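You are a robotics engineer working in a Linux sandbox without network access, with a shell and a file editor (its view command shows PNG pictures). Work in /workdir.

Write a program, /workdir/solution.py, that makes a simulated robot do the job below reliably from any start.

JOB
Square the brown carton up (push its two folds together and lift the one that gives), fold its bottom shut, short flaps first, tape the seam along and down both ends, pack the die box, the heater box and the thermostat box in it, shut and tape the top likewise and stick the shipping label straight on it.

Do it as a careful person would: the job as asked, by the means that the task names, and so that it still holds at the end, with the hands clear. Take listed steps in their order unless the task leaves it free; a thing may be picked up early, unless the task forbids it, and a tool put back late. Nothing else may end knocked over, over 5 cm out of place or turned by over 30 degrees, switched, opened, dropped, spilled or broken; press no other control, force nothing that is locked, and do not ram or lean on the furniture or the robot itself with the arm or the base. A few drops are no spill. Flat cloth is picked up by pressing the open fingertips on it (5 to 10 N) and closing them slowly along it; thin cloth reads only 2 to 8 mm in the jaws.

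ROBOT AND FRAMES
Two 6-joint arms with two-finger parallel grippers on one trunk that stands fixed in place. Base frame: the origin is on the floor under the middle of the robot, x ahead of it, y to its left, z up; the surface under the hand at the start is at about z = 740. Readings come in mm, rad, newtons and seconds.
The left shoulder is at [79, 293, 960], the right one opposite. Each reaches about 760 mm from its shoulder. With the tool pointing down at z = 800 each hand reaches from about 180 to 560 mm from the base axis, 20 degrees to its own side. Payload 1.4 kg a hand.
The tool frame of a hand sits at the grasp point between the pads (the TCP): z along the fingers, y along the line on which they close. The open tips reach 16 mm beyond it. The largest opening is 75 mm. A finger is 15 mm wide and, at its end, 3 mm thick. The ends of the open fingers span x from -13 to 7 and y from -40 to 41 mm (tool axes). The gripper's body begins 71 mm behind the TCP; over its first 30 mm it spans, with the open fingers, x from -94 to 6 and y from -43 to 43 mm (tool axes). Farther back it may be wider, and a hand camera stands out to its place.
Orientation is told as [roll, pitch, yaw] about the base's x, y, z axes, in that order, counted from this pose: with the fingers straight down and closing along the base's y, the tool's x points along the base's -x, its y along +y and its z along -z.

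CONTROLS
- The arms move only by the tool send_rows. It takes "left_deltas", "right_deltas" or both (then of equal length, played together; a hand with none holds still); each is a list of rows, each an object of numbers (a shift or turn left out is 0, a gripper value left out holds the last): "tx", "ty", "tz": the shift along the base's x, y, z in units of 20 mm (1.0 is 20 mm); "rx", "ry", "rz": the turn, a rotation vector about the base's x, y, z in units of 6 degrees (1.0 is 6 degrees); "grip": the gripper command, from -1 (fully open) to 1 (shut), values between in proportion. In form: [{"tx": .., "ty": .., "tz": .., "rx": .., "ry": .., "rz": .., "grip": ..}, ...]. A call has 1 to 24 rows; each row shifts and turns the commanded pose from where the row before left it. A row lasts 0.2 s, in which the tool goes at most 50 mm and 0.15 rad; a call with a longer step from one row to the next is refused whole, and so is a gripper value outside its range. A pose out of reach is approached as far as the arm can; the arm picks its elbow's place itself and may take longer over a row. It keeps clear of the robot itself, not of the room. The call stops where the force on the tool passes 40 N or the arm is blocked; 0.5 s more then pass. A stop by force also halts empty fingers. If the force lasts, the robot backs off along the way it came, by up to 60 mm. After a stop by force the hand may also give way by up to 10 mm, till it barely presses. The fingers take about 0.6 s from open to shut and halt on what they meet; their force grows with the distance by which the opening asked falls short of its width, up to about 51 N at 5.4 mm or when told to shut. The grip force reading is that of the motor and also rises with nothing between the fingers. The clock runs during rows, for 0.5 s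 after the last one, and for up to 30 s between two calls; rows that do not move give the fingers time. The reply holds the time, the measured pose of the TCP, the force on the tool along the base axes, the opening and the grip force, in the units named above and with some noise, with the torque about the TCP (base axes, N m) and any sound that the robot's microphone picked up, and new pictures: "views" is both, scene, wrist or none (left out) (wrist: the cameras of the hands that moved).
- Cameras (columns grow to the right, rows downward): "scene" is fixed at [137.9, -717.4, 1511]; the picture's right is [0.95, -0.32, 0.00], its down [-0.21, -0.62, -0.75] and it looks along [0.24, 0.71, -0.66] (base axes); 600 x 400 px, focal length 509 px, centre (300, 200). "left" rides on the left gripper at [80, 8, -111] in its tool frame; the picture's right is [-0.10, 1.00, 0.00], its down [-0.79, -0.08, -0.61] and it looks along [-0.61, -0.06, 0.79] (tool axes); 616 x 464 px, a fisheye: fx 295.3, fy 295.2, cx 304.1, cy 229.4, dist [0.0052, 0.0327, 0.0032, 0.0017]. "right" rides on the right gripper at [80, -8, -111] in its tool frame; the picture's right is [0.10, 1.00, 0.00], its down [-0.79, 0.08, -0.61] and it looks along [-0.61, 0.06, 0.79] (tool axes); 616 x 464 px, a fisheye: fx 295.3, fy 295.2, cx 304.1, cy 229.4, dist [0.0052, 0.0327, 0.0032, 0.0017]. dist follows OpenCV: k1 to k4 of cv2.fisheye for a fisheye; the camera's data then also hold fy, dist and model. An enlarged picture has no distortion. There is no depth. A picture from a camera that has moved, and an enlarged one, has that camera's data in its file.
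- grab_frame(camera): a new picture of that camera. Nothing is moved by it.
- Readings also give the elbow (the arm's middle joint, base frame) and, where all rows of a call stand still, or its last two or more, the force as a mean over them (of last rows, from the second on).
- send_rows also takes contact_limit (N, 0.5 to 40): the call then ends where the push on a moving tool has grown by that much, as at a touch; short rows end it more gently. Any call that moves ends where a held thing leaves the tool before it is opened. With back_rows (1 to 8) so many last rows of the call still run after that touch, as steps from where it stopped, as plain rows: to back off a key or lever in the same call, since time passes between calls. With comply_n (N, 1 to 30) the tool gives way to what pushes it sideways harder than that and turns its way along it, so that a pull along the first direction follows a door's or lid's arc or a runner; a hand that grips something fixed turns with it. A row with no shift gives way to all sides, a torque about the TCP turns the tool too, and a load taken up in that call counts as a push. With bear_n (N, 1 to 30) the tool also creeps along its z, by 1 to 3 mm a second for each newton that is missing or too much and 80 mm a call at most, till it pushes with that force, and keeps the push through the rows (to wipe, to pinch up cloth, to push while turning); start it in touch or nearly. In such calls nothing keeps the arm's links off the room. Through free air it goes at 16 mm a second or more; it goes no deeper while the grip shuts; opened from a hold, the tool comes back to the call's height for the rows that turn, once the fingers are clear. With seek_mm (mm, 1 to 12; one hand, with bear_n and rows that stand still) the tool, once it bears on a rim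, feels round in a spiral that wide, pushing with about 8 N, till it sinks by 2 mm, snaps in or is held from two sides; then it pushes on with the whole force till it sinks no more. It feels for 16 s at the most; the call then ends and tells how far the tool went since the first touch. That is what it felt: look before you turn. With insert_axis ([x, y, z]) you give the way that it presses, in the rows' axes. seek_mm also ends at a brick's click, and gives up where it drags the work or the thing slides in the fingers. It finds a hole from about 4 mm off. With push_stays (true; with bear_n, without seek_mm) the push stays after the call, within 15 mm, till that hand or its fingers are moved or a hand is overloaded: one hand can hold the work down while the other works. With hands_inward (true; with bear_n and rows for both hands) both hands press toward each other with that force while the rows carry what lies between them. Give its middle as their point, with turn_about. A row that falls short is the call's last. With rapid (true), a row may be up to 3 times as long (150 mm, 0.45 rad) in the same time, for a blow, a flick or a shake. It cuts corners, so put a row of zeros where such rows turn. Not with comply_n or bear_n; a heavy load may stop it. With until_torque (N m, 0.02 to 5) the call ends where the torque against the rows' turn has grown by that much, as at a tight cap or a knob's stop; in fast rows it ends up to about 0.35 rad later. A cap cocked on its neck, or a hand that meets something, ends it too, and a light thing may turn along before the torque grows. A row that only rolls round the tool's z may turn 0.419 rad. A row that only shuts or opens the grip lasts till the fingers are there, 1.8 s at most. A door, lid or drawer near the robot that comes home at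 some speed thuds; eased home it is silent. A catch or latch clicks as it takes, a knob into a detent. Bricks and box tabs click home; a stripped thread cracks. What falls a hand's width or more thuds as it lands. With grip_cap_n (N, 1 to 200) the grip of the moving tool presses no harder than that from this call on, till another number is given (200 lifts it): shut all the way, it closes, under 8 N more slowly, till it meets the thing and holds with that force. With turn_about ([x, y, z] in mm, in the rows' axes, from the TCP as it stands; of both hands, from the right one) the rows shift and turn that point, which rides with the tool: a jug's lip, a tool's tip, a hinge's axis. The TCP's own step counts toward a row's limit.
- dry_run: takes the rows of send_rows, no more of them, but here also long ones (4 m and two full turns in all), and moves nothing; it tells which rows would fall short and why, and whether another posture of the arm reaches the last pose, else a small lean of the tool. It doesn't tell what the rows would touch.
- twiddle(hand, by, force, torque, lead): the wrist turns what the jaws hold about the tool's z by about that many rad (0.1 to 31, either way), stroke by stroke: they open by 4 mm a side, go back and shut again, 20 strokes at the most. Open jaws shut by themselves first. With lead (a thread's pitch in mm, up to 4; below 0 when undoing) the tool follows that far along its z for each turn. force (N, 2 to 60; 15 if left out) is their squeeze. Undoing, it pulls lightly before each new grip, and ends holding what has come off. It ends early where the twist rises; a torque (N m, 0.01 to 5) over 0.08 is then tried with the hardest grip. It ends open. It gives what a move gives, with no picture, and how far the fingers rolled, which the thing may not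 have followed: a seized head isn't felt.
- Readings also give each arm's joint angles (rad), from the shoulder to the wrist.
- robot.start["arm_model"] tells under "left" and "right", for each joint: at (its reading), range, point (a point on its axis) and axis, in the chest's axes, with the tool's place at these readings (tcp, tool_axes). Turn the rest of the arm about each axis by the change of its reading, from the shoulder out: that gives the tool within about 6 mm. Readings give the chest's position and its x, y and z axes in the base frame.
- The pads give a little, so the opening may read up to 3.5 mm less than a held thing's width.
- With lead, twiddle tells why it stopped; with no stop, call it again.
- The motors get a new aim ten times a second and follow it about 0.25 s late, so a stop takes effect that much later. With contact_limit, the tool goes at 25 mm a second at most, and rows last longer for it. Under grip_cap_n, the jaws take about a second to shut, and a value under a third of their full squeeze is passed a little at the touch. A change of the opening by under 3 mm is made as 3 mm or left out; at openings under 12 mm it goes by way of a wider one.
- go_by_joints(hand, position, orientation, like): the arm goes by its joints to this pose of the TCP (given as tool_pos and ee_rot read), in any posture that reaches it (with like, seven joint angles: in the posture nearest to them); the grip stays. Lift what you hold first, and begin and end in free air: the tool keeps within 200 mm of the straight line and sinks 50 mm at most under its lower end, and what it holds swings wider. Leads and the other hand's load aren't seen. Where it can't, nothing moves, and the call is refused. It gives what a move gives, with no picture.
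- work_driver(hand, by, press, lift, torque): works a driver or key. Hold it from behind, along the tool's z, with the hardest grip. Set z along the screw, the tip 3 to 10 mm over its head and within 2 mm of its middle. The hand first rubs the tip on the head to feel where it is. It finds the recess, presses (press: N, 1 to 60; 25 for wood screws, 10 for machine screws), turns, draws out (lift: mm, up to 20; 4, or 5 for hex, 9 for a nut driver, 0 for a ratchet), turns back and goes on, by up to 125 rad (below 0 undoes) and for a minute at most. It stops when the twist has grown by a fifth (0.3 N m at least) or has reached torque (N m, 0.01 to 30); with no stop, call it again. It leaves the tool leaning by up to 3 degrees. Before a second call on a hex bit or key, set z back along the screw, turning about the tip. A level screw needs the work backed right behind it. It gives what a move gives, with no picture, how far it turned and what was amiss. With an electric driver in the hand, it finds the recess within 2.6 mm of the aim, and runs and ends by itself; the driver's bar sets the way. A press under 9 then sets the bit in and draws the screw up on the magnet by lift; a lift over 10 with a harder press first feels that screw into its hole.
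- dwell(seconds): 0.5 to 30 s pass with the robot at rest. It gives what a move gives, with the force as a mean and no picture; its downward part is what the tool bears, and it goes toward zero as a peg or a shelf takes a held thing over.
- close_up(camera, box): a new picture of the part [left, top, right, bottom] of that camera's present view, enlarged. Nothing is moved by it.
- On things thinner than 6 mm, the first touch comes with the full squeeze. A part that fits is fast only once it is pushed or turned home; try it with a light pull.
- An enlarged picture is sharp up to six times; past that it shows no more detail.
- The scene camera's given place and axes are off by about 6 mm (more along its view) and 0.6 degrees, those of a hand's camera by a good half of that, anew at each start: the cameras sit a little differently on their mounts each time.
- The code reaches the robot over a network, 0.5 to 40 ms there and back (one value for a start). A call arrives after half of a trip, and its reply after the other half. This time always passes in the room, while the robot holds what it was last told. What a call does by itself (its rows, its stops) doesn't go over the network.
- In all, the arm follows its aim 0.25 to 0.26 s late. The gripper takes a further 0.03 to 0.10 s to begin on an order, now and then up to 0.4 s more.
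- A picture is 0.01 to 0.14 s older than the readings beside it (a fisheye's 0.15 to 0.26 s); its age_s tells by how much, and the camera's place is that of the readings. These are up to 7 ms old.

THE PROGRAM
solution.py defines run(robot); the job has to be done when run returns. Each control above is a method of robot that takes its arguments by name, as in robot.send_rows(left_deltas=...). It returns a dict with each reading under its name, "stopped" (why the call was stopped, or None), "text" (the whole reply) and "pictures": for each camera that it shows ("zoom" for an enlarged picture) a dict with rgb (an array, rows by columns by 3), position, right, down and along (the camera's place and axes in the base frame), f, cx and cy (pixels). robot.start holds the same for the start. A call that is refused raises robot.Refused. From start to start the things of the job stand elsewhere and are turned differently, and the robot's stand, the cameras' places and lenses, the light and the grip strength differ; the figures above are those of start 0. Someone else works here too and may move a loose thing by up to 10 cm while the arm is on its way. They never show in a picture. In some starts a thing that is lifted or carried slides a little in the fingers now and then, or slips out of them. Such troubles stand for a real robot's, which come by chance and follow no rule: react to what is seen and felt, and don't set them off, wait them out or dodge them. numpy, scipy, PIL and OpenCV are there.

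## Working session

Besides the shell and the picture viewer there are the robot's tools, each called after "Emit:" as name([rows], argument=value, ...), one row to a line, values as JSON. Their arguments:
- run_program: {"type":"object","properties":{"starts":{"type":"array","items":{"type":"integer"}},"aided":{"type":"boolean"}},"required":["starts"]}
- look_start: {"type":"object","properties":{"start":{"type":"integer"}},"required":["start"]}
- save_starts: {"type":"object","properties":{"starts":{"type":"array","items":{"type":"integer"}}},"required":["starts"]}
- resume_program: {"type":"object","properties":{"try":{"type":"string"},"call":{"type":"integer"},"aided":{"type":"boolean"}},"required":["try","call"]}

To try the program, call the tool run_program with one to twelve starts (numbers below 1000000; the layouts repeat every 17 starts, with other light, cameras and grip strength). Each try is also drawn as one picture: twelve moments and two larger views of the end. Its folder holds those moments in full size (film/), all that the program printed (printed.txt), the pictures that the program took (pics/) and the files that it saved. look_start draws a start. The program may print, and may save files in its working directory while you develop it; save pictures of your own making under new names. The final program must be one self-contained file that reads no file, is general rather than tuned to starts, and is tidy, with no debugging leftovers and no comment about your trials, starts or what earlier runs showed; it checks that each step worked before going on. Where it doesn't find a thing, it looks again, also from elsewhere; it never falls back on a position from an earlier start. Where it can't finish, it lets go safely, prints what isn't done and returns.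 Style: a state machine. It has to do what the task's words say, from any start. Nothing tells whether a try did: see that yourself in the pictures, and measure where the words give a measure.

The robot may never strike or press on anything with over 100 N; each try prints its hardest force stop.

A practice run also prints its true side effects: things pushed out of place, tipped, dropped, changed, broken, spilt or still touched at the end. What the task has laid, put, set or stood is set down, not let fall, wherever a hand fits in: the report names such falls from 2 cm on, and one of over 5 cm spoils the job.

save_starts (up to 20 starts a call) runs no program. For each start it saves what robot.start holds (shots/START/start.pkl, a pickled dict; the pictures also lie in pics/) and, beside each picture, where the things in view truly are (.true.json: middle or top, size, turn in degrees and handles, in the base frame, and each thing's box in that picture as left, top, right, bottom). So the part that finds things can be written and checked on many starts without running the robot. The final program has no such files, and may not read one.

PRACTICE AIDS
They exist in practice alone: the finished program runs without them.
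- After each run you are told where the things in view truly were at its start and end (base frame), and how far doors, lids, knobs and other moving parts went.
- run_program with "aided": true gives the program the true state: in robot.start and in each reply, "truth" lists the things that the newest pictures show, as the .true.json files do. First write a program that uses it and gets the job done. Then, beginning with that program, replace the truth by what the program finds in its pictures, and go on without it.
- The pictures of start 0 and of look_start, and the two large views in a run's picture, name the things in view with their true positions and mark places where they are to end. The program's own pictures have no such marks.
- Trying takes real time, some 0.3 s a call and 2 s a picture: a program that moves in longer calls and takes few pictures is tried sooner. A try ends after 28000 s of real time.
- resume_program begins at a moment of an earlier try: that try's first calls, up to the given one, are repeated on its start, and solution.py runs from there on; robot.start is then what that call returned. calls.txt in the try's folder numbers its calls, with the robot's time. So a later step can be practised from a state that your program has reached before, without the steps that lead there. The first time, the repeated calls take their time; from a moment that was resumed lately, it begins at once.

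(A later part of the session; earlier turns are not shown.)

Emit:
run_program(starts=[17,26,31,22,30,34,35,36], aided=true)

```text
start 17: the program ran to its end; ended at 1392 s after 526 calls; force stops 0; side effects: none; picture: runs/110_start17/film.png
truly, at the start (base frame, mm): brown carton middle [304.0, -127.0, 742.0], turned -30.0 degrees; die box middle [359.0, 264.0, 760.0], turned -163.0 degrees; brown carton inside top [281.0, -166.0, 813.0], turned -30.0 degrees; heater box middle [245.0, 66.0, 758.0], turned -157.0 degrees; thermostat box middle [384.0, 99.0, 759.0], turned -127.0 degrees; shipping label middle [517.0, 127.0, 815.0], turned -104.0 degrees; brown carton left wall middle [278.0, -112.0, 748.0], turned to 2.0 degrees (shut 90.0, open 0.0); brown carton left top flap middle [320.0, -41.0, 748.0], turned to 0.0 degrees (shut 90.0, open 0.0); brown carton front top flap middle [348.0, -53.0, 742.0], turned to 0.0 degrees (shut 90.0, open 0.0); brown carton left bottom flap middle [236.0, -183.0, 748.0], turned to 0.0 degrees (shut 90.0, open 0.0); brown carton front bottom flap middle [260.0, -202.0, 742.0], turned to 0.0 degrees (shut 90.0, open 0.0); brown carton back wall middle [425.0, -198.0, 751.0], turned to 178.0 degrees (shut 90.0, open 0.0); brown carton back top flap middle [468.0, -124.0, 751.0], turned to 0.0 degrees (shut 90.0, open 0.0); brown carton back bottom flap middle [381.0, -272.0, 751.0], turned to 0.0 degrees (shut 90.0, open 0.0); label feeder middle [542.0, 121.0, 777.0], turned -104.0 degrees; red tape gun middle [414.0, -441.0, 769.0], turned 30.0 degrees
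truly, at the end (base frame, mm): brown carton middle [339.0, -177.0, 861.0], turned -45.0 degrees; die box middle [361.0, 278.0, 760.0], turned -180.0 degrees; brown carton inside top [390.0, -127.0, 906.0], turned -45.0 degrees; heater box middle [261.0, 235.0, 758.0], turned 104.0 degrees; thermostat box middle [499.0, 298.0, 759.0], turned -89.0 degrees; shipping label middle [517.0, 127.0, 815.0], turned -104.0 degrees; red tape gun middle [376.0, -672.0, 827.0], turned -170.0 degrees; brown carton right wall middle [463.0, -200.0, 861.0], turned to 88.8 degrees (shut 90.0, open 0.0); brown carton right bottom flap middle [438.0, -174.0, 908.0], turned to 90.0 degrees (shut 90.0, open 0.0); brown carton right top flap middle [463.0, -200.0, 779.0], turned to 0.1 degrees (shut 90.0, open 0.0); label feeder middle [542.0, 121.0, 777.0], turned -104.0 degrees; brown carton front bottom flap middle [365.0, -152.0, 912.0], turned to 90.3 degrees (shut 90.0, open 0.0); brown carton front top flap middle [340.0, -176.0, 775.0], turned to 2.0 degrees (shut 90.0, open 0.0); leaflet middle [699.0, -225.0, 873.0], turned -90.0 degrees; brown carton left wall middle [320.0, -55.0, 861.0], turned to 88.8 degrees (shut 90.0, open 0.0); brown carton back bottom flap middle [418.0, -103.0, 912.0], turned to 89.8 degrees (shut 90.0, open 0.0)
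truly, parts that move: brown carton left wall turns from 90 (shut) to 0 (open) degrees: 2 at the start, 2 to 135 on the way, 88.8 at the end; brown carton left top flap turns from 90 (shut) to 0 (open) degrees: 0 at the start, 0 to 1.4 on the way, 1.3 at the end; brown carton front top flap turns from 90 (shut) to 0 (open) degrees: 0 at the start, -0.2 to 2.4 on the way, 2 at the end; brown carton left bottom flap turns from 90 (shut) to 0 (open) degrees: 0 at the start, 0 to 141.6 on the way, 90 at the end; brown carton front bottom flap turns from 90 (shut) to 0 (open) degrees: 0 at the start, 0 to 90.4 on the way, 90.3 at the end; brown carton back wall turns from 90 (shut) to 0 (open) degrees: 178 at the start, 45 to 178 on the way, 91.2 at the end; brown carton back top flap turns from 90 (shut) to 0 (open) degrees: 0 at the start, 0 to 4.6 on the way, 0.1 at the end; brown carton back bottom flap turns from 90 (shut) to 0 (open) degrees: 0 at the start, 0 to 90.3 on the way, 89.8 at the end
square up: the fingers slip over the fold
tape end: the right hand was stopped: stopped in row 17 (right hand): the held thing left the tool; the commanded pose is now the measured one
ready gun: the tape gun is no longer where it was
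ready gun: the tape gun is no longer where it was
ready gun: the tape gun is no longer where it was
ready gun: the tape gun is no longer where it was
ready gun: the tape gun is no longer where it was
Not done: tape the bottom, pack the boxes, shut the top, tape the top, stick the label on straight, put the tape gun back
calls 526 t 1392

start 26: the program ran to its end; ended at 1278 s after 826 calls; force stops 0; side effects: none; picture: runs/110_start26/film.png
truly, at the start (base frame, mm): brown carton middle [420.0, -150.0, 742.0], turned -98.0 degrees; die box middle [254.0, 74.0, 760.0], turned -20.0 degrees; brown carton inside top [376.0, -144.0, 813.0], turned -98.0 degrees; heater box middle [304.0, 228.0, 758.0], turned -44.0 degrees; thermostat box middle [379.0, 88.0, 759.0], turned 90.0 degrees; shipping label middle [468.0, 97.0, 815.0], turned -101.0 degrees; brown carton left bottom flap middle [343.0, -109.0, 748.0], turned to 0.0 degrees (shut 90.0, open 0.0); brown carton front bottom flap middle [335.0, -138.0, 742.0], turned to 0.0 degrees (shut 90.0, open 0.0); brown carton back bottom flap middle [315.0, -277.0, 751.0], turned to 0.0 degrees (shut 90.0, open 0.0); brown carton left wall middle [424.0, -120.0, 748.0], turned to 2.0 degrees (shut 90.0, open 0.0); brown carton back wall middle [400.0, -289.0, 751.0], turned to 178.0 degrees (shut 90.0, open 0.0); label feeder middle [494.0, 92.0, 777.0], turned -101.0 degrees; brown carton left top flap middle [506.0, -132.0, 748.0], turned to 0.0 degrees (shut 90.0, open 0.0); brown carton front top flap middle [506.0, -162.0, 742.0], turned to 0.0 degrees (shut 90.0, open 0.0); brown carton back top flap middle [486.0, -301.0, 751.0], turned to 0.0 degrees (shut 90.0, open 0.0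); leaflet middle [692.0, -260.0, 873.0], turned -84.0 degrees
truly, at the end (base frame, mm): brown carton middle [458.0, -93.0, 792.0], turned -67.0 degrees; shipping label middle [365.0, -134.0, 845.0], turned -160.0 degrees; red tape gun middle [399.0, -537.0, 769.0], turned 30.0 degrees; label feeder middle [494.0, 92.0, 777.0], turned -102.0 degrees; brown carton left top flap middle [367.0, -61.0, 839.0], turned to 89.9 degrees (shut 90.0, open 0.0); brown carton left wall middle [353.0, -29.0, 792.0], turned to 88.9 degrees (shut 90.0, open 0.0); brown carton right wall middle [432.0, -216.0, 792.0], turned to 88.9 degrees (shut 90.0, open 0.0); brown carton front top flap middle [425.0, -107.0, 843.0], turned to 90.2 degrees (shut 90.0, open 0.0); brown carton right top flap middle [417.0, -184.0, 839.0], turned to 89.9 degrees (shut 90.0, open 0.0); brown carton back top flap middle [359.0, -137.0, 843.0], turned to 90.2 degrees (shut 90.0, open 0.0); brown carton back wall middle [326.0, -151.0, 792.0], turned to 91.1 degrees (shut 90.0, open 0.0)
truly, parts that move: brown carton left bottom flap turns from 90 (shut) to 0 (open) degrees: 0 at the start, 0 to 141.2 on the way, 89.7 at the end; brown carton front bottom flap turns from 90 (shut) to 0 (open) degrees: 0 at the start, 0 to 90.4 on the way, 90 at the end; brown carton back bottom flap turns from 90 (shut) to 0 (open) degrees: 0 at the start, 0 to 90.3 on the way, 90 at the end; brown carton left wall turns from 90 (shut) to 0 (open) degrees: 2 at the start, 2 to 135 on the way, 88.9 at the end; brown carton back wall turns from 90 (shut) to 0 (open) degrees: 178 at the start, 45 to 178 on the way, 91.1 at the end; brown carton left top flap turns from 90 (shut) to 0 (open) degrees: 0 at the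 start, 0 to 138.3 on the way, 89.9 at the end; brown carton front top flap turns from 90 (shut) to 0 (open) degrees: 0 at the start, -0.8 to 90.4 on the way, 90.2 at the end; brown carton back top flap turns from 90 (shut) to 0 (open) degrees: 0 at the start, -0.4 to 90.4 on the way, 90.2 at the end
make room: the hand doesn't get down to the thermostat box
The job is done.
calls 826 t 1278

start 31: the program ran to its end; ended at 1274 s after 825 calls; force stops 0; side effects: none; picture: runs/110_start31/film.png
truly, at the start (base frame, mm): brown carton middle [406.0, -80.0, 742.0], turned -128.0 degrees; die box middle [263.0, 126.0, 760.0], turned -93.0 degrees; brown carton inside top [371.0, -52.0, 813.0], turned -128.0 degrees; heater box middle [387.0, 138.0, 758.0], turned 60.0 degrees; thermostat box middle [355.0, 311.0, 759.0], turned 38.0 degrees; shipping label middle [520.0, 193.0, 815.0], turned -103.0 degrees; brown carton back bottom flap middle [252.0, -136.0, 751.0], turned to 0.0 degrees (shut 90.0, open 0.0); label feeder middle [546.0, 187.0, 777.0], turned -103.0 degrees; brown carton back wall middle [320.0, -190.0, 751.0], turned to 178.0 degrees (shut 90.0, open 0.0); brown carton front bottom flap middle [338.0, -26.0, 742.0], turned to 0.0 degrees (shut 90.0, open 0.0); brown carton left bottom flap middle [360.0, -5.0, 748.0], turned to 0.0 degrees (shut 90.0, open 0.0); brown carton left wall middle [425.0, -56.0, 748.0], turned to 2.0 degrees (shut 90.0, open 0.0); brown carton back top flap middle [388.0, -243.0, 751.0], turned to 0.0 degrees (shut 90.0, open 0.0); brown carton front top flap middle [474.0, -133.0, 742.0], turned to 0.0 degrees (shut 90.0, open 0.0); brown carton left top flap middle [490.0, -107.0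, 748.0], turned to 0.0 degrees (shut 90.0, open 0.0)
truly, at the end (base frame, mm): brown carton middle [458.0, -111.0, 792.0], turned -88.0 degrees; shipping label middle [357.0, -118.0, 845.0], turned -178.0 degrees; red tape gun middle [483.0, -468.0, 769.0], turned 7.0 degrees; brown carton right wall middle [390.0, -217.0, 792.0], turned to 89.0 degrees (shut 90.0, open 0.0); brown carton right top flap middle [388.0, -182.0, 839.0], turned to 89.9 degrees (shut 90.0, open 0.0); brown carton front top flap middle [422.0, -113.0, 843.0], turned to 90.2 degrees (shut 90.0, open 0.0); brown carton back top flap middle [350.0, -118.0, 843.0], turned to 89.9 degrees (shut 90.0, open 0.0); brown carton back wall middle [315.0, -119.0, 792.0], turned to 91.0 degrees (shut 90.0, open 0.0); brown carton back bottom flap middle [350.0, -118.0, 742.0], turned to 90.0 degrees (shut 90.0, open 0.0); leaflet middle [686.0, -141.0, 873.0], turned -91.0 degrees; brown carton left top flap middle [384.0, -49.0, 839.0], turned to 89.9 degrees (shut 90.0, open 0.0)
truly, parts that move: brown carton back bottom flap turns from 90 (shut) to 0 (open) degrees: 0 at the start, -0.1 to 90.3 on the way, 90 at the end; brown carton back wall turns from 90 (shut) to 0 (open) degrees: 178 at the start, 45 to 178 on the way, 91 at the end; brown carton front bottom flap turns from 90 (shut) to 0 (open) degrees: 0 at the start, 0 to 90.4 on the way, 90 at the end; brown carton left bottom flap turns from 90 (shut) to 0 (open) degrees: 0 at the start, 0 to 141 on the way, 89.7 at the end; brown carton left wall turns from 90 (shut) to 0 (open) degrees: 2 at the start, 2 to 135 on the way, 89 at the end; brown carton back top flap turns from 90 (shut) to 0 (open) degrees: 0 at the start, -1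 to 90.4 on the way, 89.9 at the end; brown carton front top flap turns from 90 (shut) to 0 (open) degrees: 0 at the start, -1.4 to 90.4 on the way, 90.2 at the end; brown carton left top flap turns from 90 (shut) to 0 (open) degrees: 0 at the start, 0 to 138.4 on the way, 89.9 at the end
fold long flap: the left and right hand was stopped: stopped in row 2 (left hand): the arm was blocked (hand on something outside); the commanded pose is now the measured one
fold long flap: the left and right hand was stopped: stopped in row 8 (left hand): the arm was blocked (hand on something outside); the commanded pose is now the measured one
tape end: the left and right hand was stopped: stopped in row 8 (left hand): the arm was blocked (hand on something outside); the commanded pose is now the measured one
check tape: the tape isn't on the seam
The job is done.
calls 825 t 1274

start 22: the program ran to its end; ended at 1326 s after 856 calls; force stops 0; side effects: none; picture: runs/110_start22/film.png
truly, at the start (base frame, mm): brown carton middle [368.0, -143.0, 742.0], turned -84.0 degrees; die box middle [306.0, 45.0, 760.0], turned 86.0 degrees; brown carton inside top [323.0, -148.0, 813.0], turned -84.0 degrees; heater box middle [242.0, 207.0, 758.0], turned 63.0 degrees; thermostat box middle [463.0, 58.0, 759.0], turned -14.0 degrees; shipping label middle [462.0, 190.0, 815.0], turned -101.0 degrees; brown carton left bottom flap middle [282.0, -122.0, 748.0], turned to 0.0 degrees (shut 90.0, open 0.0); brown carton left wall middle [364.0, -113.0, 748.0], turned to 2.0 degrees (shut 90.0, open 0.0); brown carton front bottom flap middle [282.0, -152.0, 742.0], turned to 0.0 degrees (shut 90.0, open 0.0); brown carton left top flap middle [446.0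, -103.0, 748.0], turned to 0.0 degrees (shut 90.0, open 0.0); brown carton front top flap middle [454.0, -133.0, 742.0], turned to 0.0 degrees (shut 90.0, open 0.0); brown carton back bottom flap middle [298.0, -291.0, 751.0], turned to 0.0 degrees (shut 90.0, open 0.0); label feeder middle [488.0, 185.0, 777.0], turned -101.0 degrees; brown carton back wall middle [384.0, -282.0, 751.0], turned to 178.0 degrees (shut 90.0, open 0.0); brown carton back top flap middle [469.0, -272.0, 751.0], turned to 0.0 degrees (shut 90.0, open 0.0); leaflet middle [716.0, -250.0, 873.0], turned -87.0 degrees
truly, at the end (base frame, mm): brown carton middle [459.0, -96.0, 792.0], turned -68.0 degrees; shipping label middle [367.0, -142.0, 846.0], turned -160.0 degrees; red tape gun middle [411.0, -549.0, 769.0], turned 16.0 degrees; label feeder middle [488.0, 185.0, 777.0], turned -101.0 degrees; brown carton left top flap middle [368.0, -63.0, 839.0], turned to 89.9 degrees (shut 90.0, open 0.0); brown carton left wall middle [354.0, -30.0, 792.0], turned to 89.0 degrees (shut 90.0, open 0.0); brown carton right wall middle [431.0, -219.0, 792.0], turned to 89.0 degrees (shut 90.0, open 0.0); brown carton front top flap middle [426.0, -110.0, 843.0], turned to 90.2 degrees (shut 90.0, open 0.0); brown carton right top flap middle [417.0, -186.0, 839.0], turned to 89.9 degrees (shut 90.0, open 0.0); brown carton back top flap middle [360.0, -139.0, 843.0], turned to 90.0 degrees (shut 90.0, open 0.0); brown carton back wall middle [327.0, -153.0, 792.0], turned to 91.0 degrees (shut 90.0, open 0.0)
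truly, parts that move: brown carton left bottom flap turns from 90 (shut) to 0 (open) degrees: 0 at the start, 0 to 141 on the way, 89.7 at the end; brown carton left wall turns from 90 (shut) to 0 (open) degrees: 2 at the start, 2 to 135 on the way, 89 at the end; brown carton front bottom flap turns from 90 (shut) to 0 (open) degrees: 0 at the start, -0.6 to 90.4 on the way, 90 at the end; brown carton left top flap turns from 90 (shut) to 0 (open) degrees: 0 at the start, 0 to 138.5 on the way, 89.9 at the end; brown carton front top flap turns from 90 (shut) to 0 (open) degrees: 0 at the start, -2.3 to 90.4 on the way, 90.2 at the end; brown carton back bottom flap turns from 90 (shut) to 0 (open) degrees: 0 at the start, -1.5 to 90.3 on the way, 90 at the end; brown carton back wall turns from 90 (shut) to 0 (open) degrees: 178 at the start, 45 to 178 on the way, 91 at the end; brown carton back top flap turns from 90 (shut) to 0 (open) degrees: 0 at the start, -0.1 to 90.4 on the way, 90 at the end
pack: the thermostat box isn't in the fingers
The job is done.
calls 856 t 1326

start 30: the program ran to its end; ended at 1485 s after 910 calls; force stops 0; side effects: none; picture: runs/110_start30/film.png
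truly, at the start (base frame, mm): brown carton middle [409.0, -108.0, 742.0], turned -75.0 degrees; die box middle [382.0, 92.0, 760.0], turned -169.0 degrees; brown carton inside top [366.0, -120.0, 813.0], turned -75.0 degrees; heater box middle [477.0, 218.0, 758.0], turned 117.0 degrees; thermostat box middle [521.0, 88.0, 759.0], turned -83.0 degrees; shipping label middle [693.0, 125.0, 815.0], turned -100.0 degrees; brown carton left bottom flap middle [322.0, -100.0, 748.0], turned to 0.0 degrees (shut 90.0, open 0.0); brown carton front bottom flap middle [326.0, -130.0, 742.0], turned to 0.0 degrees (shut 90.0, open 0.0); brown carton left wall middle [402.0, -79.0, 748.0], turned to 2.0 degrees (shut 90.0, open 0.0); brown carton back bottom flap middle [362.0, -265.0, 751.0], turned to 0.0 degrees (shut 90.0, open 0.0); brown carton left top flap middle [481.0, -58.0, 748.0], turned to 0.0 degrees (shut 90.0, open 0.0); brown carton back wall middle [445.0, -243.0, 751.0], turned to 178.0 degrees (shut 90.0, open 0.0); brown carton front top flap middle [493.0, -86.0, 742.0], turned to 0.0 degrees (shut 90.0, open 0.0); brown carton back top flap middle [529.0, -221.0, 751.0], turned to 0.0 degrees (shut 90.0, open 0.0); label feeder middle [719.0, 121.0, 777.0], turned -100.0 degrees
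truly, at the end (base frame, mm): brown carton middle [495.0, -123.0, 792.0], turned -90.0 degrees; shipping label middle [395.0, -131.0, 845.0], turned -179.0 degrees
truly, parts that move: brown carton left bottom flap turns from 90 (shut) to 0 (open) degrees: 0 at the start, 0 to 141.1 on the way, 89.7 at the end; brown carton front bottom flap turns from 90 (shut) to 0 (open) degrees: 0 at the start, 0 to 90.4 on the way, 90 at the end; brown carton left wall turns from 90 (shut) to 0 (open) degrees: 2 at the start, 2 to 135 on the way, 89.1 at the end; brown carton back bottom flap turns from 90 (shut) to 0 (open) degrees: 0 at the start, 0 to 90.3 on the way, 90 at the end; brown carton left top flap turns from 90 (shut) to 0 (open) degrees: 0 at the start, 0 to 138.5 on the way, 89.9 at the end; brown carton back wall turns from 90 (shut) to 0 (open) degrees: 178 at the start, 45 to 178 on the way, 90.9 at the end; brown carton front top flap turns from 90 (shut) to 0 (open) degrees: 0 at the start, -3.6 to 90.4 on the way, 90.2 at the end; brown carton back top flap turns from 90 (shut) to 0 (open) degrees: 0 at the start, -0.2 to 90.3 on the way, 89.9 at the end
tape end: the right hand was stopped: stopped in row 8 (right hand): the held thing left the tool; the commanded pose is now the measured one
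ready gun: no free way for the right arm
pack: the thermostat box is no longer where it was
The job is done.
calls 910 t 1484

start 34: the program ran to its end; ended at 1466 s after 949 calls; force stops 0; side effects: none; picture: runs/110_start34/film.png
truly, at the start (base frame, mm): brown carton middle [304.0, -127.0, 742.0], turned -30.0 degrees; die box middle [359.0, 264.0, 760.0], turned -163.0 degrees; brown carton inside top [281.0, -166.0, 813.0], turned -30.0 degrees; heater box middle [245.0, 66.0, 758.0], turned -157.0 degrees; thermostat box middle [384.0, 99.0, 759.0], turned -127.0 degrees; shipping label middle [517.0, 127.0, 815.0], turned -104.0 degrees; brown carton left wall middle [278.0, -112.0, 748.0], turned to 2.0 degrees (shut 90.0, open 0.0); brown carton left bottom flap middle [236.0, -183.0, 748.0], turned to 0.0 degrees (shut 90.0, open 0.0); brown carton front bottom flap middle [260.0, -202.0, 742.0], turned to 0.0 degrees (shut 90.0, open 0.0); label feeder middle [542.0, 121.0, 777.0], turned -104.0 degrees; brown carton left top flap middle [320.0, -41.0, 748.0], turned to 0.0 degrees (shut 90.0, open 0.0); brown carton front top flap middle [348.0, -53.0, 742.0], turned to 0.0 degrees (shut 90.0, open 0.0); brown carton back wall middle [425.0, -198.0, 751.0], turned to 178.0 degrees (shut 90.0, open 0.0); brown carton back bottom flap middle [381.0, -272.0, 751.0], turned to 0.0 degrees (shut 90.0, open 0.0); brown carton back top flap middle [468.0, -124.0, 751.0], turned to 0.0 degrees (shut 90.0, open 0.0); red tape gun middle [414.0, -441.0, 769.0], turned 30.0 degrees
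truly, at the end (base frame, mm): brown carton middle [464.0, -124.0, 792.0], turned -90.0 degrees; shipping label middle [366.0, -132.0, 845.0], turned 180.0 degrees; red tape gun middle [420.0, -444.0, 769.0], turned 30.0 degrees; brown carton right wall middle [392.0, -227.0, 792.0], turned to 88.9 degrees (shut 90.0, open 0.0); brown carton right top flap middle [392.0, -191.0, 839.0], turned to 89.8 degrees (shut 90.0, open 0.0); brown carton back top flap middle [356.0, -126.0, 843.0], turned to 89.8 degrees (shut 90.0, open 0.0); brown carton back wall middle [320.0, -126.0, 792.0], turned to 91.1 degrees (shut 90.0, open 0.0); brown carton front top flap middle [428.0, -124.0, 843.0], turned to 90.2 degrees (shut 90.0, open 0.0); brown carton back bottom flap middle [356.0, -126.0, 742.0], turned to 90.0 degrees (shut 90.0, open 0.0); leaflet middle [699.0, -225.0, 873.0], turned -90.0 degrees; brown carton left top flap middle [393.0, -59.0, 839.0], turned to 89.8 degrees (shut 90.0, open 0.0); brown carton left bottom flap middle [393.0, -59.0, 745.0], turned to 89.7 degrees (shut 90.0, open 0.0)
truly, parts that move: brown carton left wall turns from 90 (shut) to 0 (open) degrees: 2 at the start, 2 to 135 on the way, 88.9 at the end; brown carton left bottom flap turns from 90 (shut) to 0 (open) degrees: 0 at the start, 0 to 141.3 on the way, 89.7 at the end; brown carton front bottom flap turns from 90 (shut) to 0 (open) degrees: 0 at the start, 0 to 90.4 on the way, 90 at the end; brown carton left top flap turns from 90 (shut) to 0 (open) degrees: 0 at the start, 0 to 138.4 on the way, 89.8 at the end; brown carton front top flap turns from 90 (shut) to 0 (open) degrees: 0 at the start, -2.3 to 90.4 on the way, 90.2 at the end; brown carton back wall turns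 from 90 (shut) to 0 (open) degrees: 178 at the start, 45 to 178 on the way, 91.1 at the end; brown carton back bottom flap turns from 90 (shut) to 0 (open) degrees: 0 at the start, 0 to 90.3 on the way, 90 at the end; brown carton back top flap turns from 90 (shut) to 0 (open) degrees: 0 at the start, -0.1 to 90.3 on the way, 89.8 at the end
square up: the fingers slip over the fold
pack: the hand doesn't get down to the heater box
tape end: the right hand was stopped: stopped in row 7 (right hand): the held thing left the tool; the commanded pose is now the measured one
check tape: the tape isn't on the seam
The job is done.
calls 949 t 1466

start 35: the program ran to its end; ended at 1306 s after 827 calls; force stops 0; side effects: none; picture: runs/110_start35/film.png
truly, at the start (base frame, mm): die box middle [400.0, 52.0, 760.0], turned 10.0 degrees; brown carton inside top [439.0, -148.0, 813.0], turned -108.0 degrees; heater box middle [386.0, 271.0, 758.0], turned 19.0 degrees; thermostat box middle [522.0, 66.0, 759.0], turned 10.0 degrees; shipping label middle [509.0, 266.0, 815.0], turned -96.0 degrees; brown carton left bottom flap middle [412.0, -108.0, 748.0], turned to 0.0 degrees (shut 90.0, open 0.0); brown carton front bottom flap middle [399.0, -136.0, 742.0], turned to 0.0 degrees (shut 90.0, open 0.0); brown carton back bottom flap middle [356.0, -269.0, 751.0], turned to 0.0 degrees (shut 90.0, open 0.0); brown carton left wall middle [490.0, -134.0, 748.0], turned to 2.0 degrees (shut 90.0, open 0.0); label feeder middle [535.0, 263.0, 777.0], turned -96.0 degrees; brown carton back wall middle [438.0, -295.0, 751.0], turned to 178.0 degrees (shut 90.0, open 0.0); brown carton left top flap middle [569.0, -159.0, 748.0], turned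 to 0.0 degrees (shut 90.0, open 0.0); brown carton front top flap middle [563.0, -189.0, 742.0], turned to 0.0 degrees (shut 90.0, open 0.0); brown carton back top flap middle [520.0, -322.0, 751.0], turned to 0.0 degrees (shut 90.0, open 0.0)
truly, at the end (base frame, mm): brown carton middle [490.0, -121.0, 792.0], turned -90.0 degrees; shipping label middle [388.0, -127.0, 845.0], turned 176.0 degrees; red tape gun middle [531.0, -513.0, 769.0], turned 7.0 degrees; brown carton right wall middle [417.0, -223.0, 792.0], turned to 88.9 degrees (shut 90.0, open 0.0); brown carton right top flap middle [417.0, -188.0, 839.0], turned to 90.0 degrees (shut 90.0, open 0.0); brown carton front top flap middle [454.0, -121.0, 843.0], turned to 90.2 degrees (shut 90.0, open 0.0); brown carton back top flap middle [382.0, -123.0, 843.0], turned to 90.3 degrees (shut 90.0, open 0.0); brown carton front bottom flap middle [454.0, -121.0, 742.0], turned to 90.0 degrees (shut 90.0, open 0.0); brown carton back bottom flap middle [382.0, -123.0, 742.0], turned to 90.0 degrees (shut 90.0, open 0.0); brown carton back wall middle [346.0, -122.0, 792.0], turned to 91.1 degrees (shut 90.0, open 0.0)
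truly, parts that move: brown carton left bottom flap turns from 90 (shut) to 0 (open) degrees: 0 at the start, 0 to 140.7 on the way, 89.7 at the end; brown carton front bottom flap turns from 90 (shut) to 0 (open) degrees: 0 at the start, -0.2 to 90.4 on the way, 90 at the end; brown carton back bottom flap turns from 90 (shut) to 0 (open) degrees: 0 at the start, -0.3 to 90.3 on the way, 90 at the end; brown carton left wall turns from 90 (shut) to 0 (open) degrees: 2 at the start, 2 to 135 on the way, 88.9 at the end; brown carton back wall turns from 90 (shut) to 0 (open) degrees: 178 at the start, 45 to 178 on the way, 91.1 at the end; brown carton left top flap turns from 90 (shut) to 0 (open) degrees: 0 at the start, 0 to 138.5 on the way, 90 at the end; brown carton front top flap turns from 90 (shut) to 0 (open) degrees: 0 at the start, -2.3 to 90.4 on the way, 90.2 at the end; brown carton back top flap turns from 90 (shut) to 0 (open) degrees: 0 at the start, 0 to 90.4 on the way, 90.3 at the end
The job is done.
calls 827 t 1306

start 36: the program ran to its end; ended at 1359 s after 883 calls; force stops 0; side effects: none; picture: runs/110_start36/film.png
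truly, at the start (base frame, mm): brown carton middle [430.0, -14.0, 742.0], turned -98.0 degrees; die box middle [592.0, 103.0, 760.0], turned -47.0 degrees; brown carton inside top [386.0, -8.0, 813.0], turned -98.0 degrees; heater box middle [343.0, 170.0, 758.0], turned -16.0 degrees; thermostat box middle [296.0, 374.0, 759.0], turned -28.0 degrees; shipping label middle [463.0, 330.0, 815.0], turned -116.0 degrees; red tape gun middle [392.0, -423.0, 769.0], turned 6.0 degrees; label feeder middle [486.0, 319.0, 777.0], turned -116.0 degrees; brown carton left bottom flap middle [353.0, 26.0, 748.0], turned to 0.0 degrees (shut 90.0, open 0.0); brown carton left wall middle [434.0, 16.0, 748.0], turned to 2.0 degrees (shut 90.0, open 0.0); brown carton front bottom flap middle [345.0, -3.0, 742.0], turned to 0.0 degrees (shut 90.0, open 0.0); brown carton right bottom flap middle [326.0, -172.0, 744.0], turned to -0.0 degrees (shut 90.0, open 0.0); brown carton right wall middle [408.0, -183.0, 744.0], turned to 2.0 degrees (shut 90.0, open 0.0); brown carton back bottom flap middle [327.0, -142.0, 751.0], turned to 0.0 degrees (shut 90.0, open 0.0); brown carton back wall middle [412.0, -153.0, 751.0], turned to 178.0 degrees (shut 90.0, open 0.0); brown carton left top flap middle [516.0, 5.0, 748.0], turned to 0.0 degrees (shut 90.0, open 0.0)
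truly, at the end (base frame, mm): brown carton middle [479.0, -123.0, 792.0], turned -90.0 degrees; shipping label middle [374.0, -133.0, 845.0], turned 176.0 degrees; red tape gun middle [400.0, -421.0, 769.0], turned 6.0 degrees; label feeder middle [490.0, 318.0, 777.0], turned -116.0 degrees; brown carton right wall middle [406.0, -226.0, 792.0], turned to 89.0 degrees (shut 90.0, open 0.0); brown carton right top flap middle [406.0, -190.0, 839.0], turned to 89.9 degrees (shut 90.0, open 0.0); brown carton back top flap middle [371.0, -125.0, 843.0], turned to 90.2 degrees (shut 90.0, open 0.0); brown carton back wall middle [335.0, -124.0, 792.0], turned to 91.0 degrees (shut 90.0, open 0.0); brown carton front top flap middle [443.0, -123.0, 843.0], turned to 90.2 degrees (shut 90.0, open 0.0); brown carton left wall middle [408.0, -22.0, 792.0], turned to 89.0 degrees (shut 90.0, open 0.0); brown carton left top flap middle [408.0, -58.0, 839.0], turned to 89.9 degrees (shut 90.0, open 0.0); leaflet middle [718.0, -209.0, 873.0], turned -97.0 degrees
truly, parts that move: brown carton left bottom flap turns from 90 (shut) to 0 (open) degrees: 0 at the start, 0 to 140.6 on the way, 89.7 at the end; brown carton left wall turns from 90 (shut) to 0 (open) degrees: 2 at the start, 2 to 135 on the way, 89 at the end; brown carton front bottom flap turns from 90 (shut) to 0 (open) degrees: 0 at the start, 0 to 90.4 on the way, 90 at the end; brown carton right bottom flap turns from 90 (shut) to 0 (open) degrees: -0 at the start, -0 to 140.6 on the way, 89.7 at the end; brown carton right wall turns from 90 (shut) to 0 (open) degrees: 2 at the start, 2 to 135 on the way, 89 at the end; brown carton back bottom flap turns from 90 (shut) to 0 (open) degrees: 0 at the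 start, -0.1 to 90.4 on the way, 90 at the end; brown carton back wall turns from 90 (shut) to 0 (open) degrees: 178 at the start, 45 to 178 on the way, 91 at the end; brown carton left top flap turns from 90 (shut) to 0 (open) degrees: 0 at the start, 0 to 138.3 on the way, 89.9 at the end
pack: the die box is no longer where it was
pack: the left hand was stopped: stopped in row 7 (left hand): the held thing left the tool; the commanded pose is now the measured one
lay label: the label hasn't come off
The job is done.
calls 883 t 1359
```

```bash
cd /workdir; f=runs/110_start17/log.txt; n=$(grep -n "held thing left" $f | head -1 | cut -d: -f1); sed -n "$((n-14)),$((n+42))p" $f | cut -c1-190
```

```text
[332] t538 tape_end:2135 | r [ 445 -186 930] e[ 3.1 -1.5 6.1] r1 F[ 2 -1 6] g22
[333] TEXT ['heard: rip']
[333] t539 tape_end:2135 | r [ 438 -172 931] e[4.1 1.2 6.5] r1 F[ 2 -1 6] g22
[334] t542 tape_end:2139 | l [263 7 976] e[-0.3 0.9 1.5] r1 F[ 3 -2 0] g70
[335] TEXT ['heard: rip']
[335] t544 tape_end:2135 | r [ 423 -155 931] e[2.5 6.1 6.6] r1 F[ 2 -0 6] g22
[336] TEXT ['heard: rip']
[336] t545 tape_end:2135 | r [ 407 -140 931] e[3.8 6.7 6.7] r2 F[ 2 -1 6] g22
[337] TEXT ['heard: rip']
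[337] t547 tape_end:2135 | r [ 389 -119 931] e[ 4.3 10.5 6.7] r2 F[2 1 5] g22
[338] TEXT ['heard: rip']
[338] t548 tape_end:2135 | r [ 366 -104 931] e[1.7 8 6.9] r2 F[3 0 6] g22
[339] TEXT ['heard: snap']
[339] t551 tape_end:2140 | r [ 422 -153 1025] e[2.1 3.1 1.2] r1 F[-3 -0 -8] g22
[340] TEXT ['heard: thud', 'stopped in row 17 (right hand): the held thing left the tool; the commanded pose is now the measured one']
[340] t556 put:1571<tape_end:2141 | r [ 539 -422 1057] e[0 0 0] r0 F[-1 0 0] g0
TROUBLE the right hand was stopped: stopped in row 17 (right hand): the held thing left the tool; the commanded pose is now the measured one ['tape_end:2141', 'put:1571', 'approach:735', 'tr
=== ready_gun call 340 t556
[341] t557 let_go:1565<back_off:1586<recover:1697 | r [ 539 -424 1060] e[ 0.1 -1.7 2.7] r1 F[-1 1 -2] g52
[342] t559 back_off:1596<recover:1697 | l [ 226 45 1052] e[ 3.8 -4 -3.8] r1 F[ 0 1 -2] g70 | r [ 469 -436 1140] e[ 0.8 -5.9 10.9] r3 F[-0 1 -2] g52
   REALIGN {'right'}
[344] pic#68 scene C[339,-177,861]y-45t90 fb=90 kb=90 lb=90 lw=89 rb=90
   LOCATE tape gun x=[ 559. -453.   93.] err=[-0.6  4.8  0.2]
[345] t575 drag:1743<move_gun:1789<bring_gun:1811<ready | r [ 553 -418 905] e[-4.2 -1.9 8.8] r2 F[-5 1 -1] g0
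[346] pic#69 right C[339,-177,861]y-45t90 fb=90 kb=90 lb=90 lw=89 rb=90
   RECHECK tape gun x=[ 563. -461.   90.] err=[ 3.4 -3.2 -2.8] m0.30 s0.42 n14
[348] t577 drag:1745<move_gun:1789<bring_gun:1811<ready | r [ 560 -417 860] e[ 2.7 -0.8 -0.9] r1 F[1 0 0] g0
[349] t578 drag:1745<move_gun:1789<bring_gun:1811<ready | r [ 557 -416 860] e[-0.8 0.4 -1.5] r0 F[-1 0 -1] g0
[349] t578 drag:1745<move_gun:1789<bring_gun:1811<ready | r [ 557 -416 860] e[-0.8 0.4 -1.5] r0 F[-1 0 -1] g0
[350] t580 drag:1746<move_gun:1789<bring_gun:1811<ready | r [ 561 -418 851] e[ 3.7 -1.6 4.2] r1 F[ 0 -0 1] g0
[351] t580 press:1302<drag:1747<move_gun:1789<bring_gun | r [ 560 -418 848] e[ 2.6 -2 2.1] r1 F[ 1 -2 14] g0
[352] t581 press:1305<drag:1747<move_gun:1789<bring_gun | r [ 560 -418 849] e[ 2.3 -1.8 0.2] r1 F[-3 1 7] g0
[353] t585 drag:1748<move_gun:1789<bring_gun:1811<ready | r [ 441 -331 814] e[-41.6 10 -34.7] r10 F[ 3 -1 -0] g0
[354] t587 drag:1750<move_gun:1789<bring_gun:1811<ready | r [ 480 -340 890] e[-2.8 1.1 -8.6] r1 F[-1 -1 -1] g0
=== ready_gun call 354 t587
[355] pic#70 scene C[339,-177,861]y-45t90 fb=90 kb=90 lb=90 lw=89 rb=90
[356] t595 make_way:766<seek:1211<find_gun:1803<ready_g | l [ 343 178 1233] e[-5.8 -6.2 3 ] r1 F[-1 -1 -1] g70
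[357] t598 make_way:766<seek:1211<find_gun:1803<ready_g | r [ 423 -577 1189] e[-1 -4.7 6.7] r1 F[ 0 -0 -0] g0
[358] pic#71 scene C[339,-177,861]y-45t90 kb=90 lb=90 lw=89
   LOCATE tape gun x=[ 461. -409.   59.] err=?
[359] t610 grasp:1507<take:1528<move_gun:1793<bring_gun | r [ 414 -440 818] e[-3.1 3.3 1.1] r1 F[-0 0 1] g0
[360] t612 grasp:1507<take:1528<move_gun:1793<bring_gun | r [ 418 -443 816] e[ 0.8 0.4 -1 ] r1 F[-3 1 -0] g52
[361] pic#72 right C[339,-177,861]y-45t90 fb=90 kb=90 rb=90
   RECHECK tape gun x=[ 463. -408.   59.] err=[ 0.9 -2.4 -1.6] m0.40 s0.07 n21
[362] t614 grasp:1509<take:1528<move_gun:1793<bring_gun | r [ 419 -448 793] e[ 1.1 -0.7 -0.4] r0 F[-1 1 1] g52
[363] t615 grasp:1510<take:1528<move_gun:1793<bring_gun | r [ 419 -453 764] e[ 3.4 -1.3 -0.1] r1 F[1 0 1] g52
[364] t618 grasp:1515<take:1528<move_gun:1793<bring_gun | r [ 418 -456 748] e[ 3.9 -1.4 -0.5] r1 F[-0 -2 4] g22
[365] t619 take:1529<move_gun:1793<bring_gun:1811<ready | r [ 410 -447 779] e[-5.9 4 -9.8] r2 F[ 0 -1 -6] g22
[367] t626 put:1571<move_gun:1800<bring_gun:1811<ready_ | r [ 506 -500 826] e[7.2 3.2 0.9] r5 F[-0 0 -3] g22
[368] t627 put:1572<move_gun:1800<bring_gun:1811<ready_ | r [ 498 -488 822] e[-0.4 0.3 -1.2] r1 F[-3 -1 -3] g22
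[369] t628 lower:1555<put:1573<move_gun:1800<bring_gun: | r [ 500 -489 811] e[ 1.7 -0.5 2 ] r0 F[-3 0 -2] g22
[370] t629 lower:1555<put:1573<move_gun:1800<bring_gun: | r [ 499 -489 799] e[ 0.4 -0.2 2.1] r0 F[-3 -0 -3] g22
[371] t630 lower:1555<put:1573<move_gun:1800<bring_gun: | r [ 500 -489 793] e[ 1.3 -1 5.9] r1 F[-4 -0 -2] g22
[372] t631 lower:1555<put:1573<move_gun:1800<bring_gun: | r [ 503 -490 792] e[ 4.1 -1.7 4.9] r2 F[-5 -1 -0] g22
[373] t632 lower:1555<put:1573<move_gun:1800<bring_gun: | r [ 503 -490 792] e[ 4.2 -1.7 4.9] r2 F[-2 0 -1] g22
[374] t633 lower:1555<put:1573<move_gun:1800<bring_gun: | r [ 503 -490 792] e[ 4.1 -1.7 4.8] r2 F[-0 1 -0] g22
[375] t635 let_go:1565<leave:1579<put:1574<move_gun:180 | r [ 504 -506 794] e[ 5.4 -2.7 12.4] r2 F[-0 1 3] g52
```

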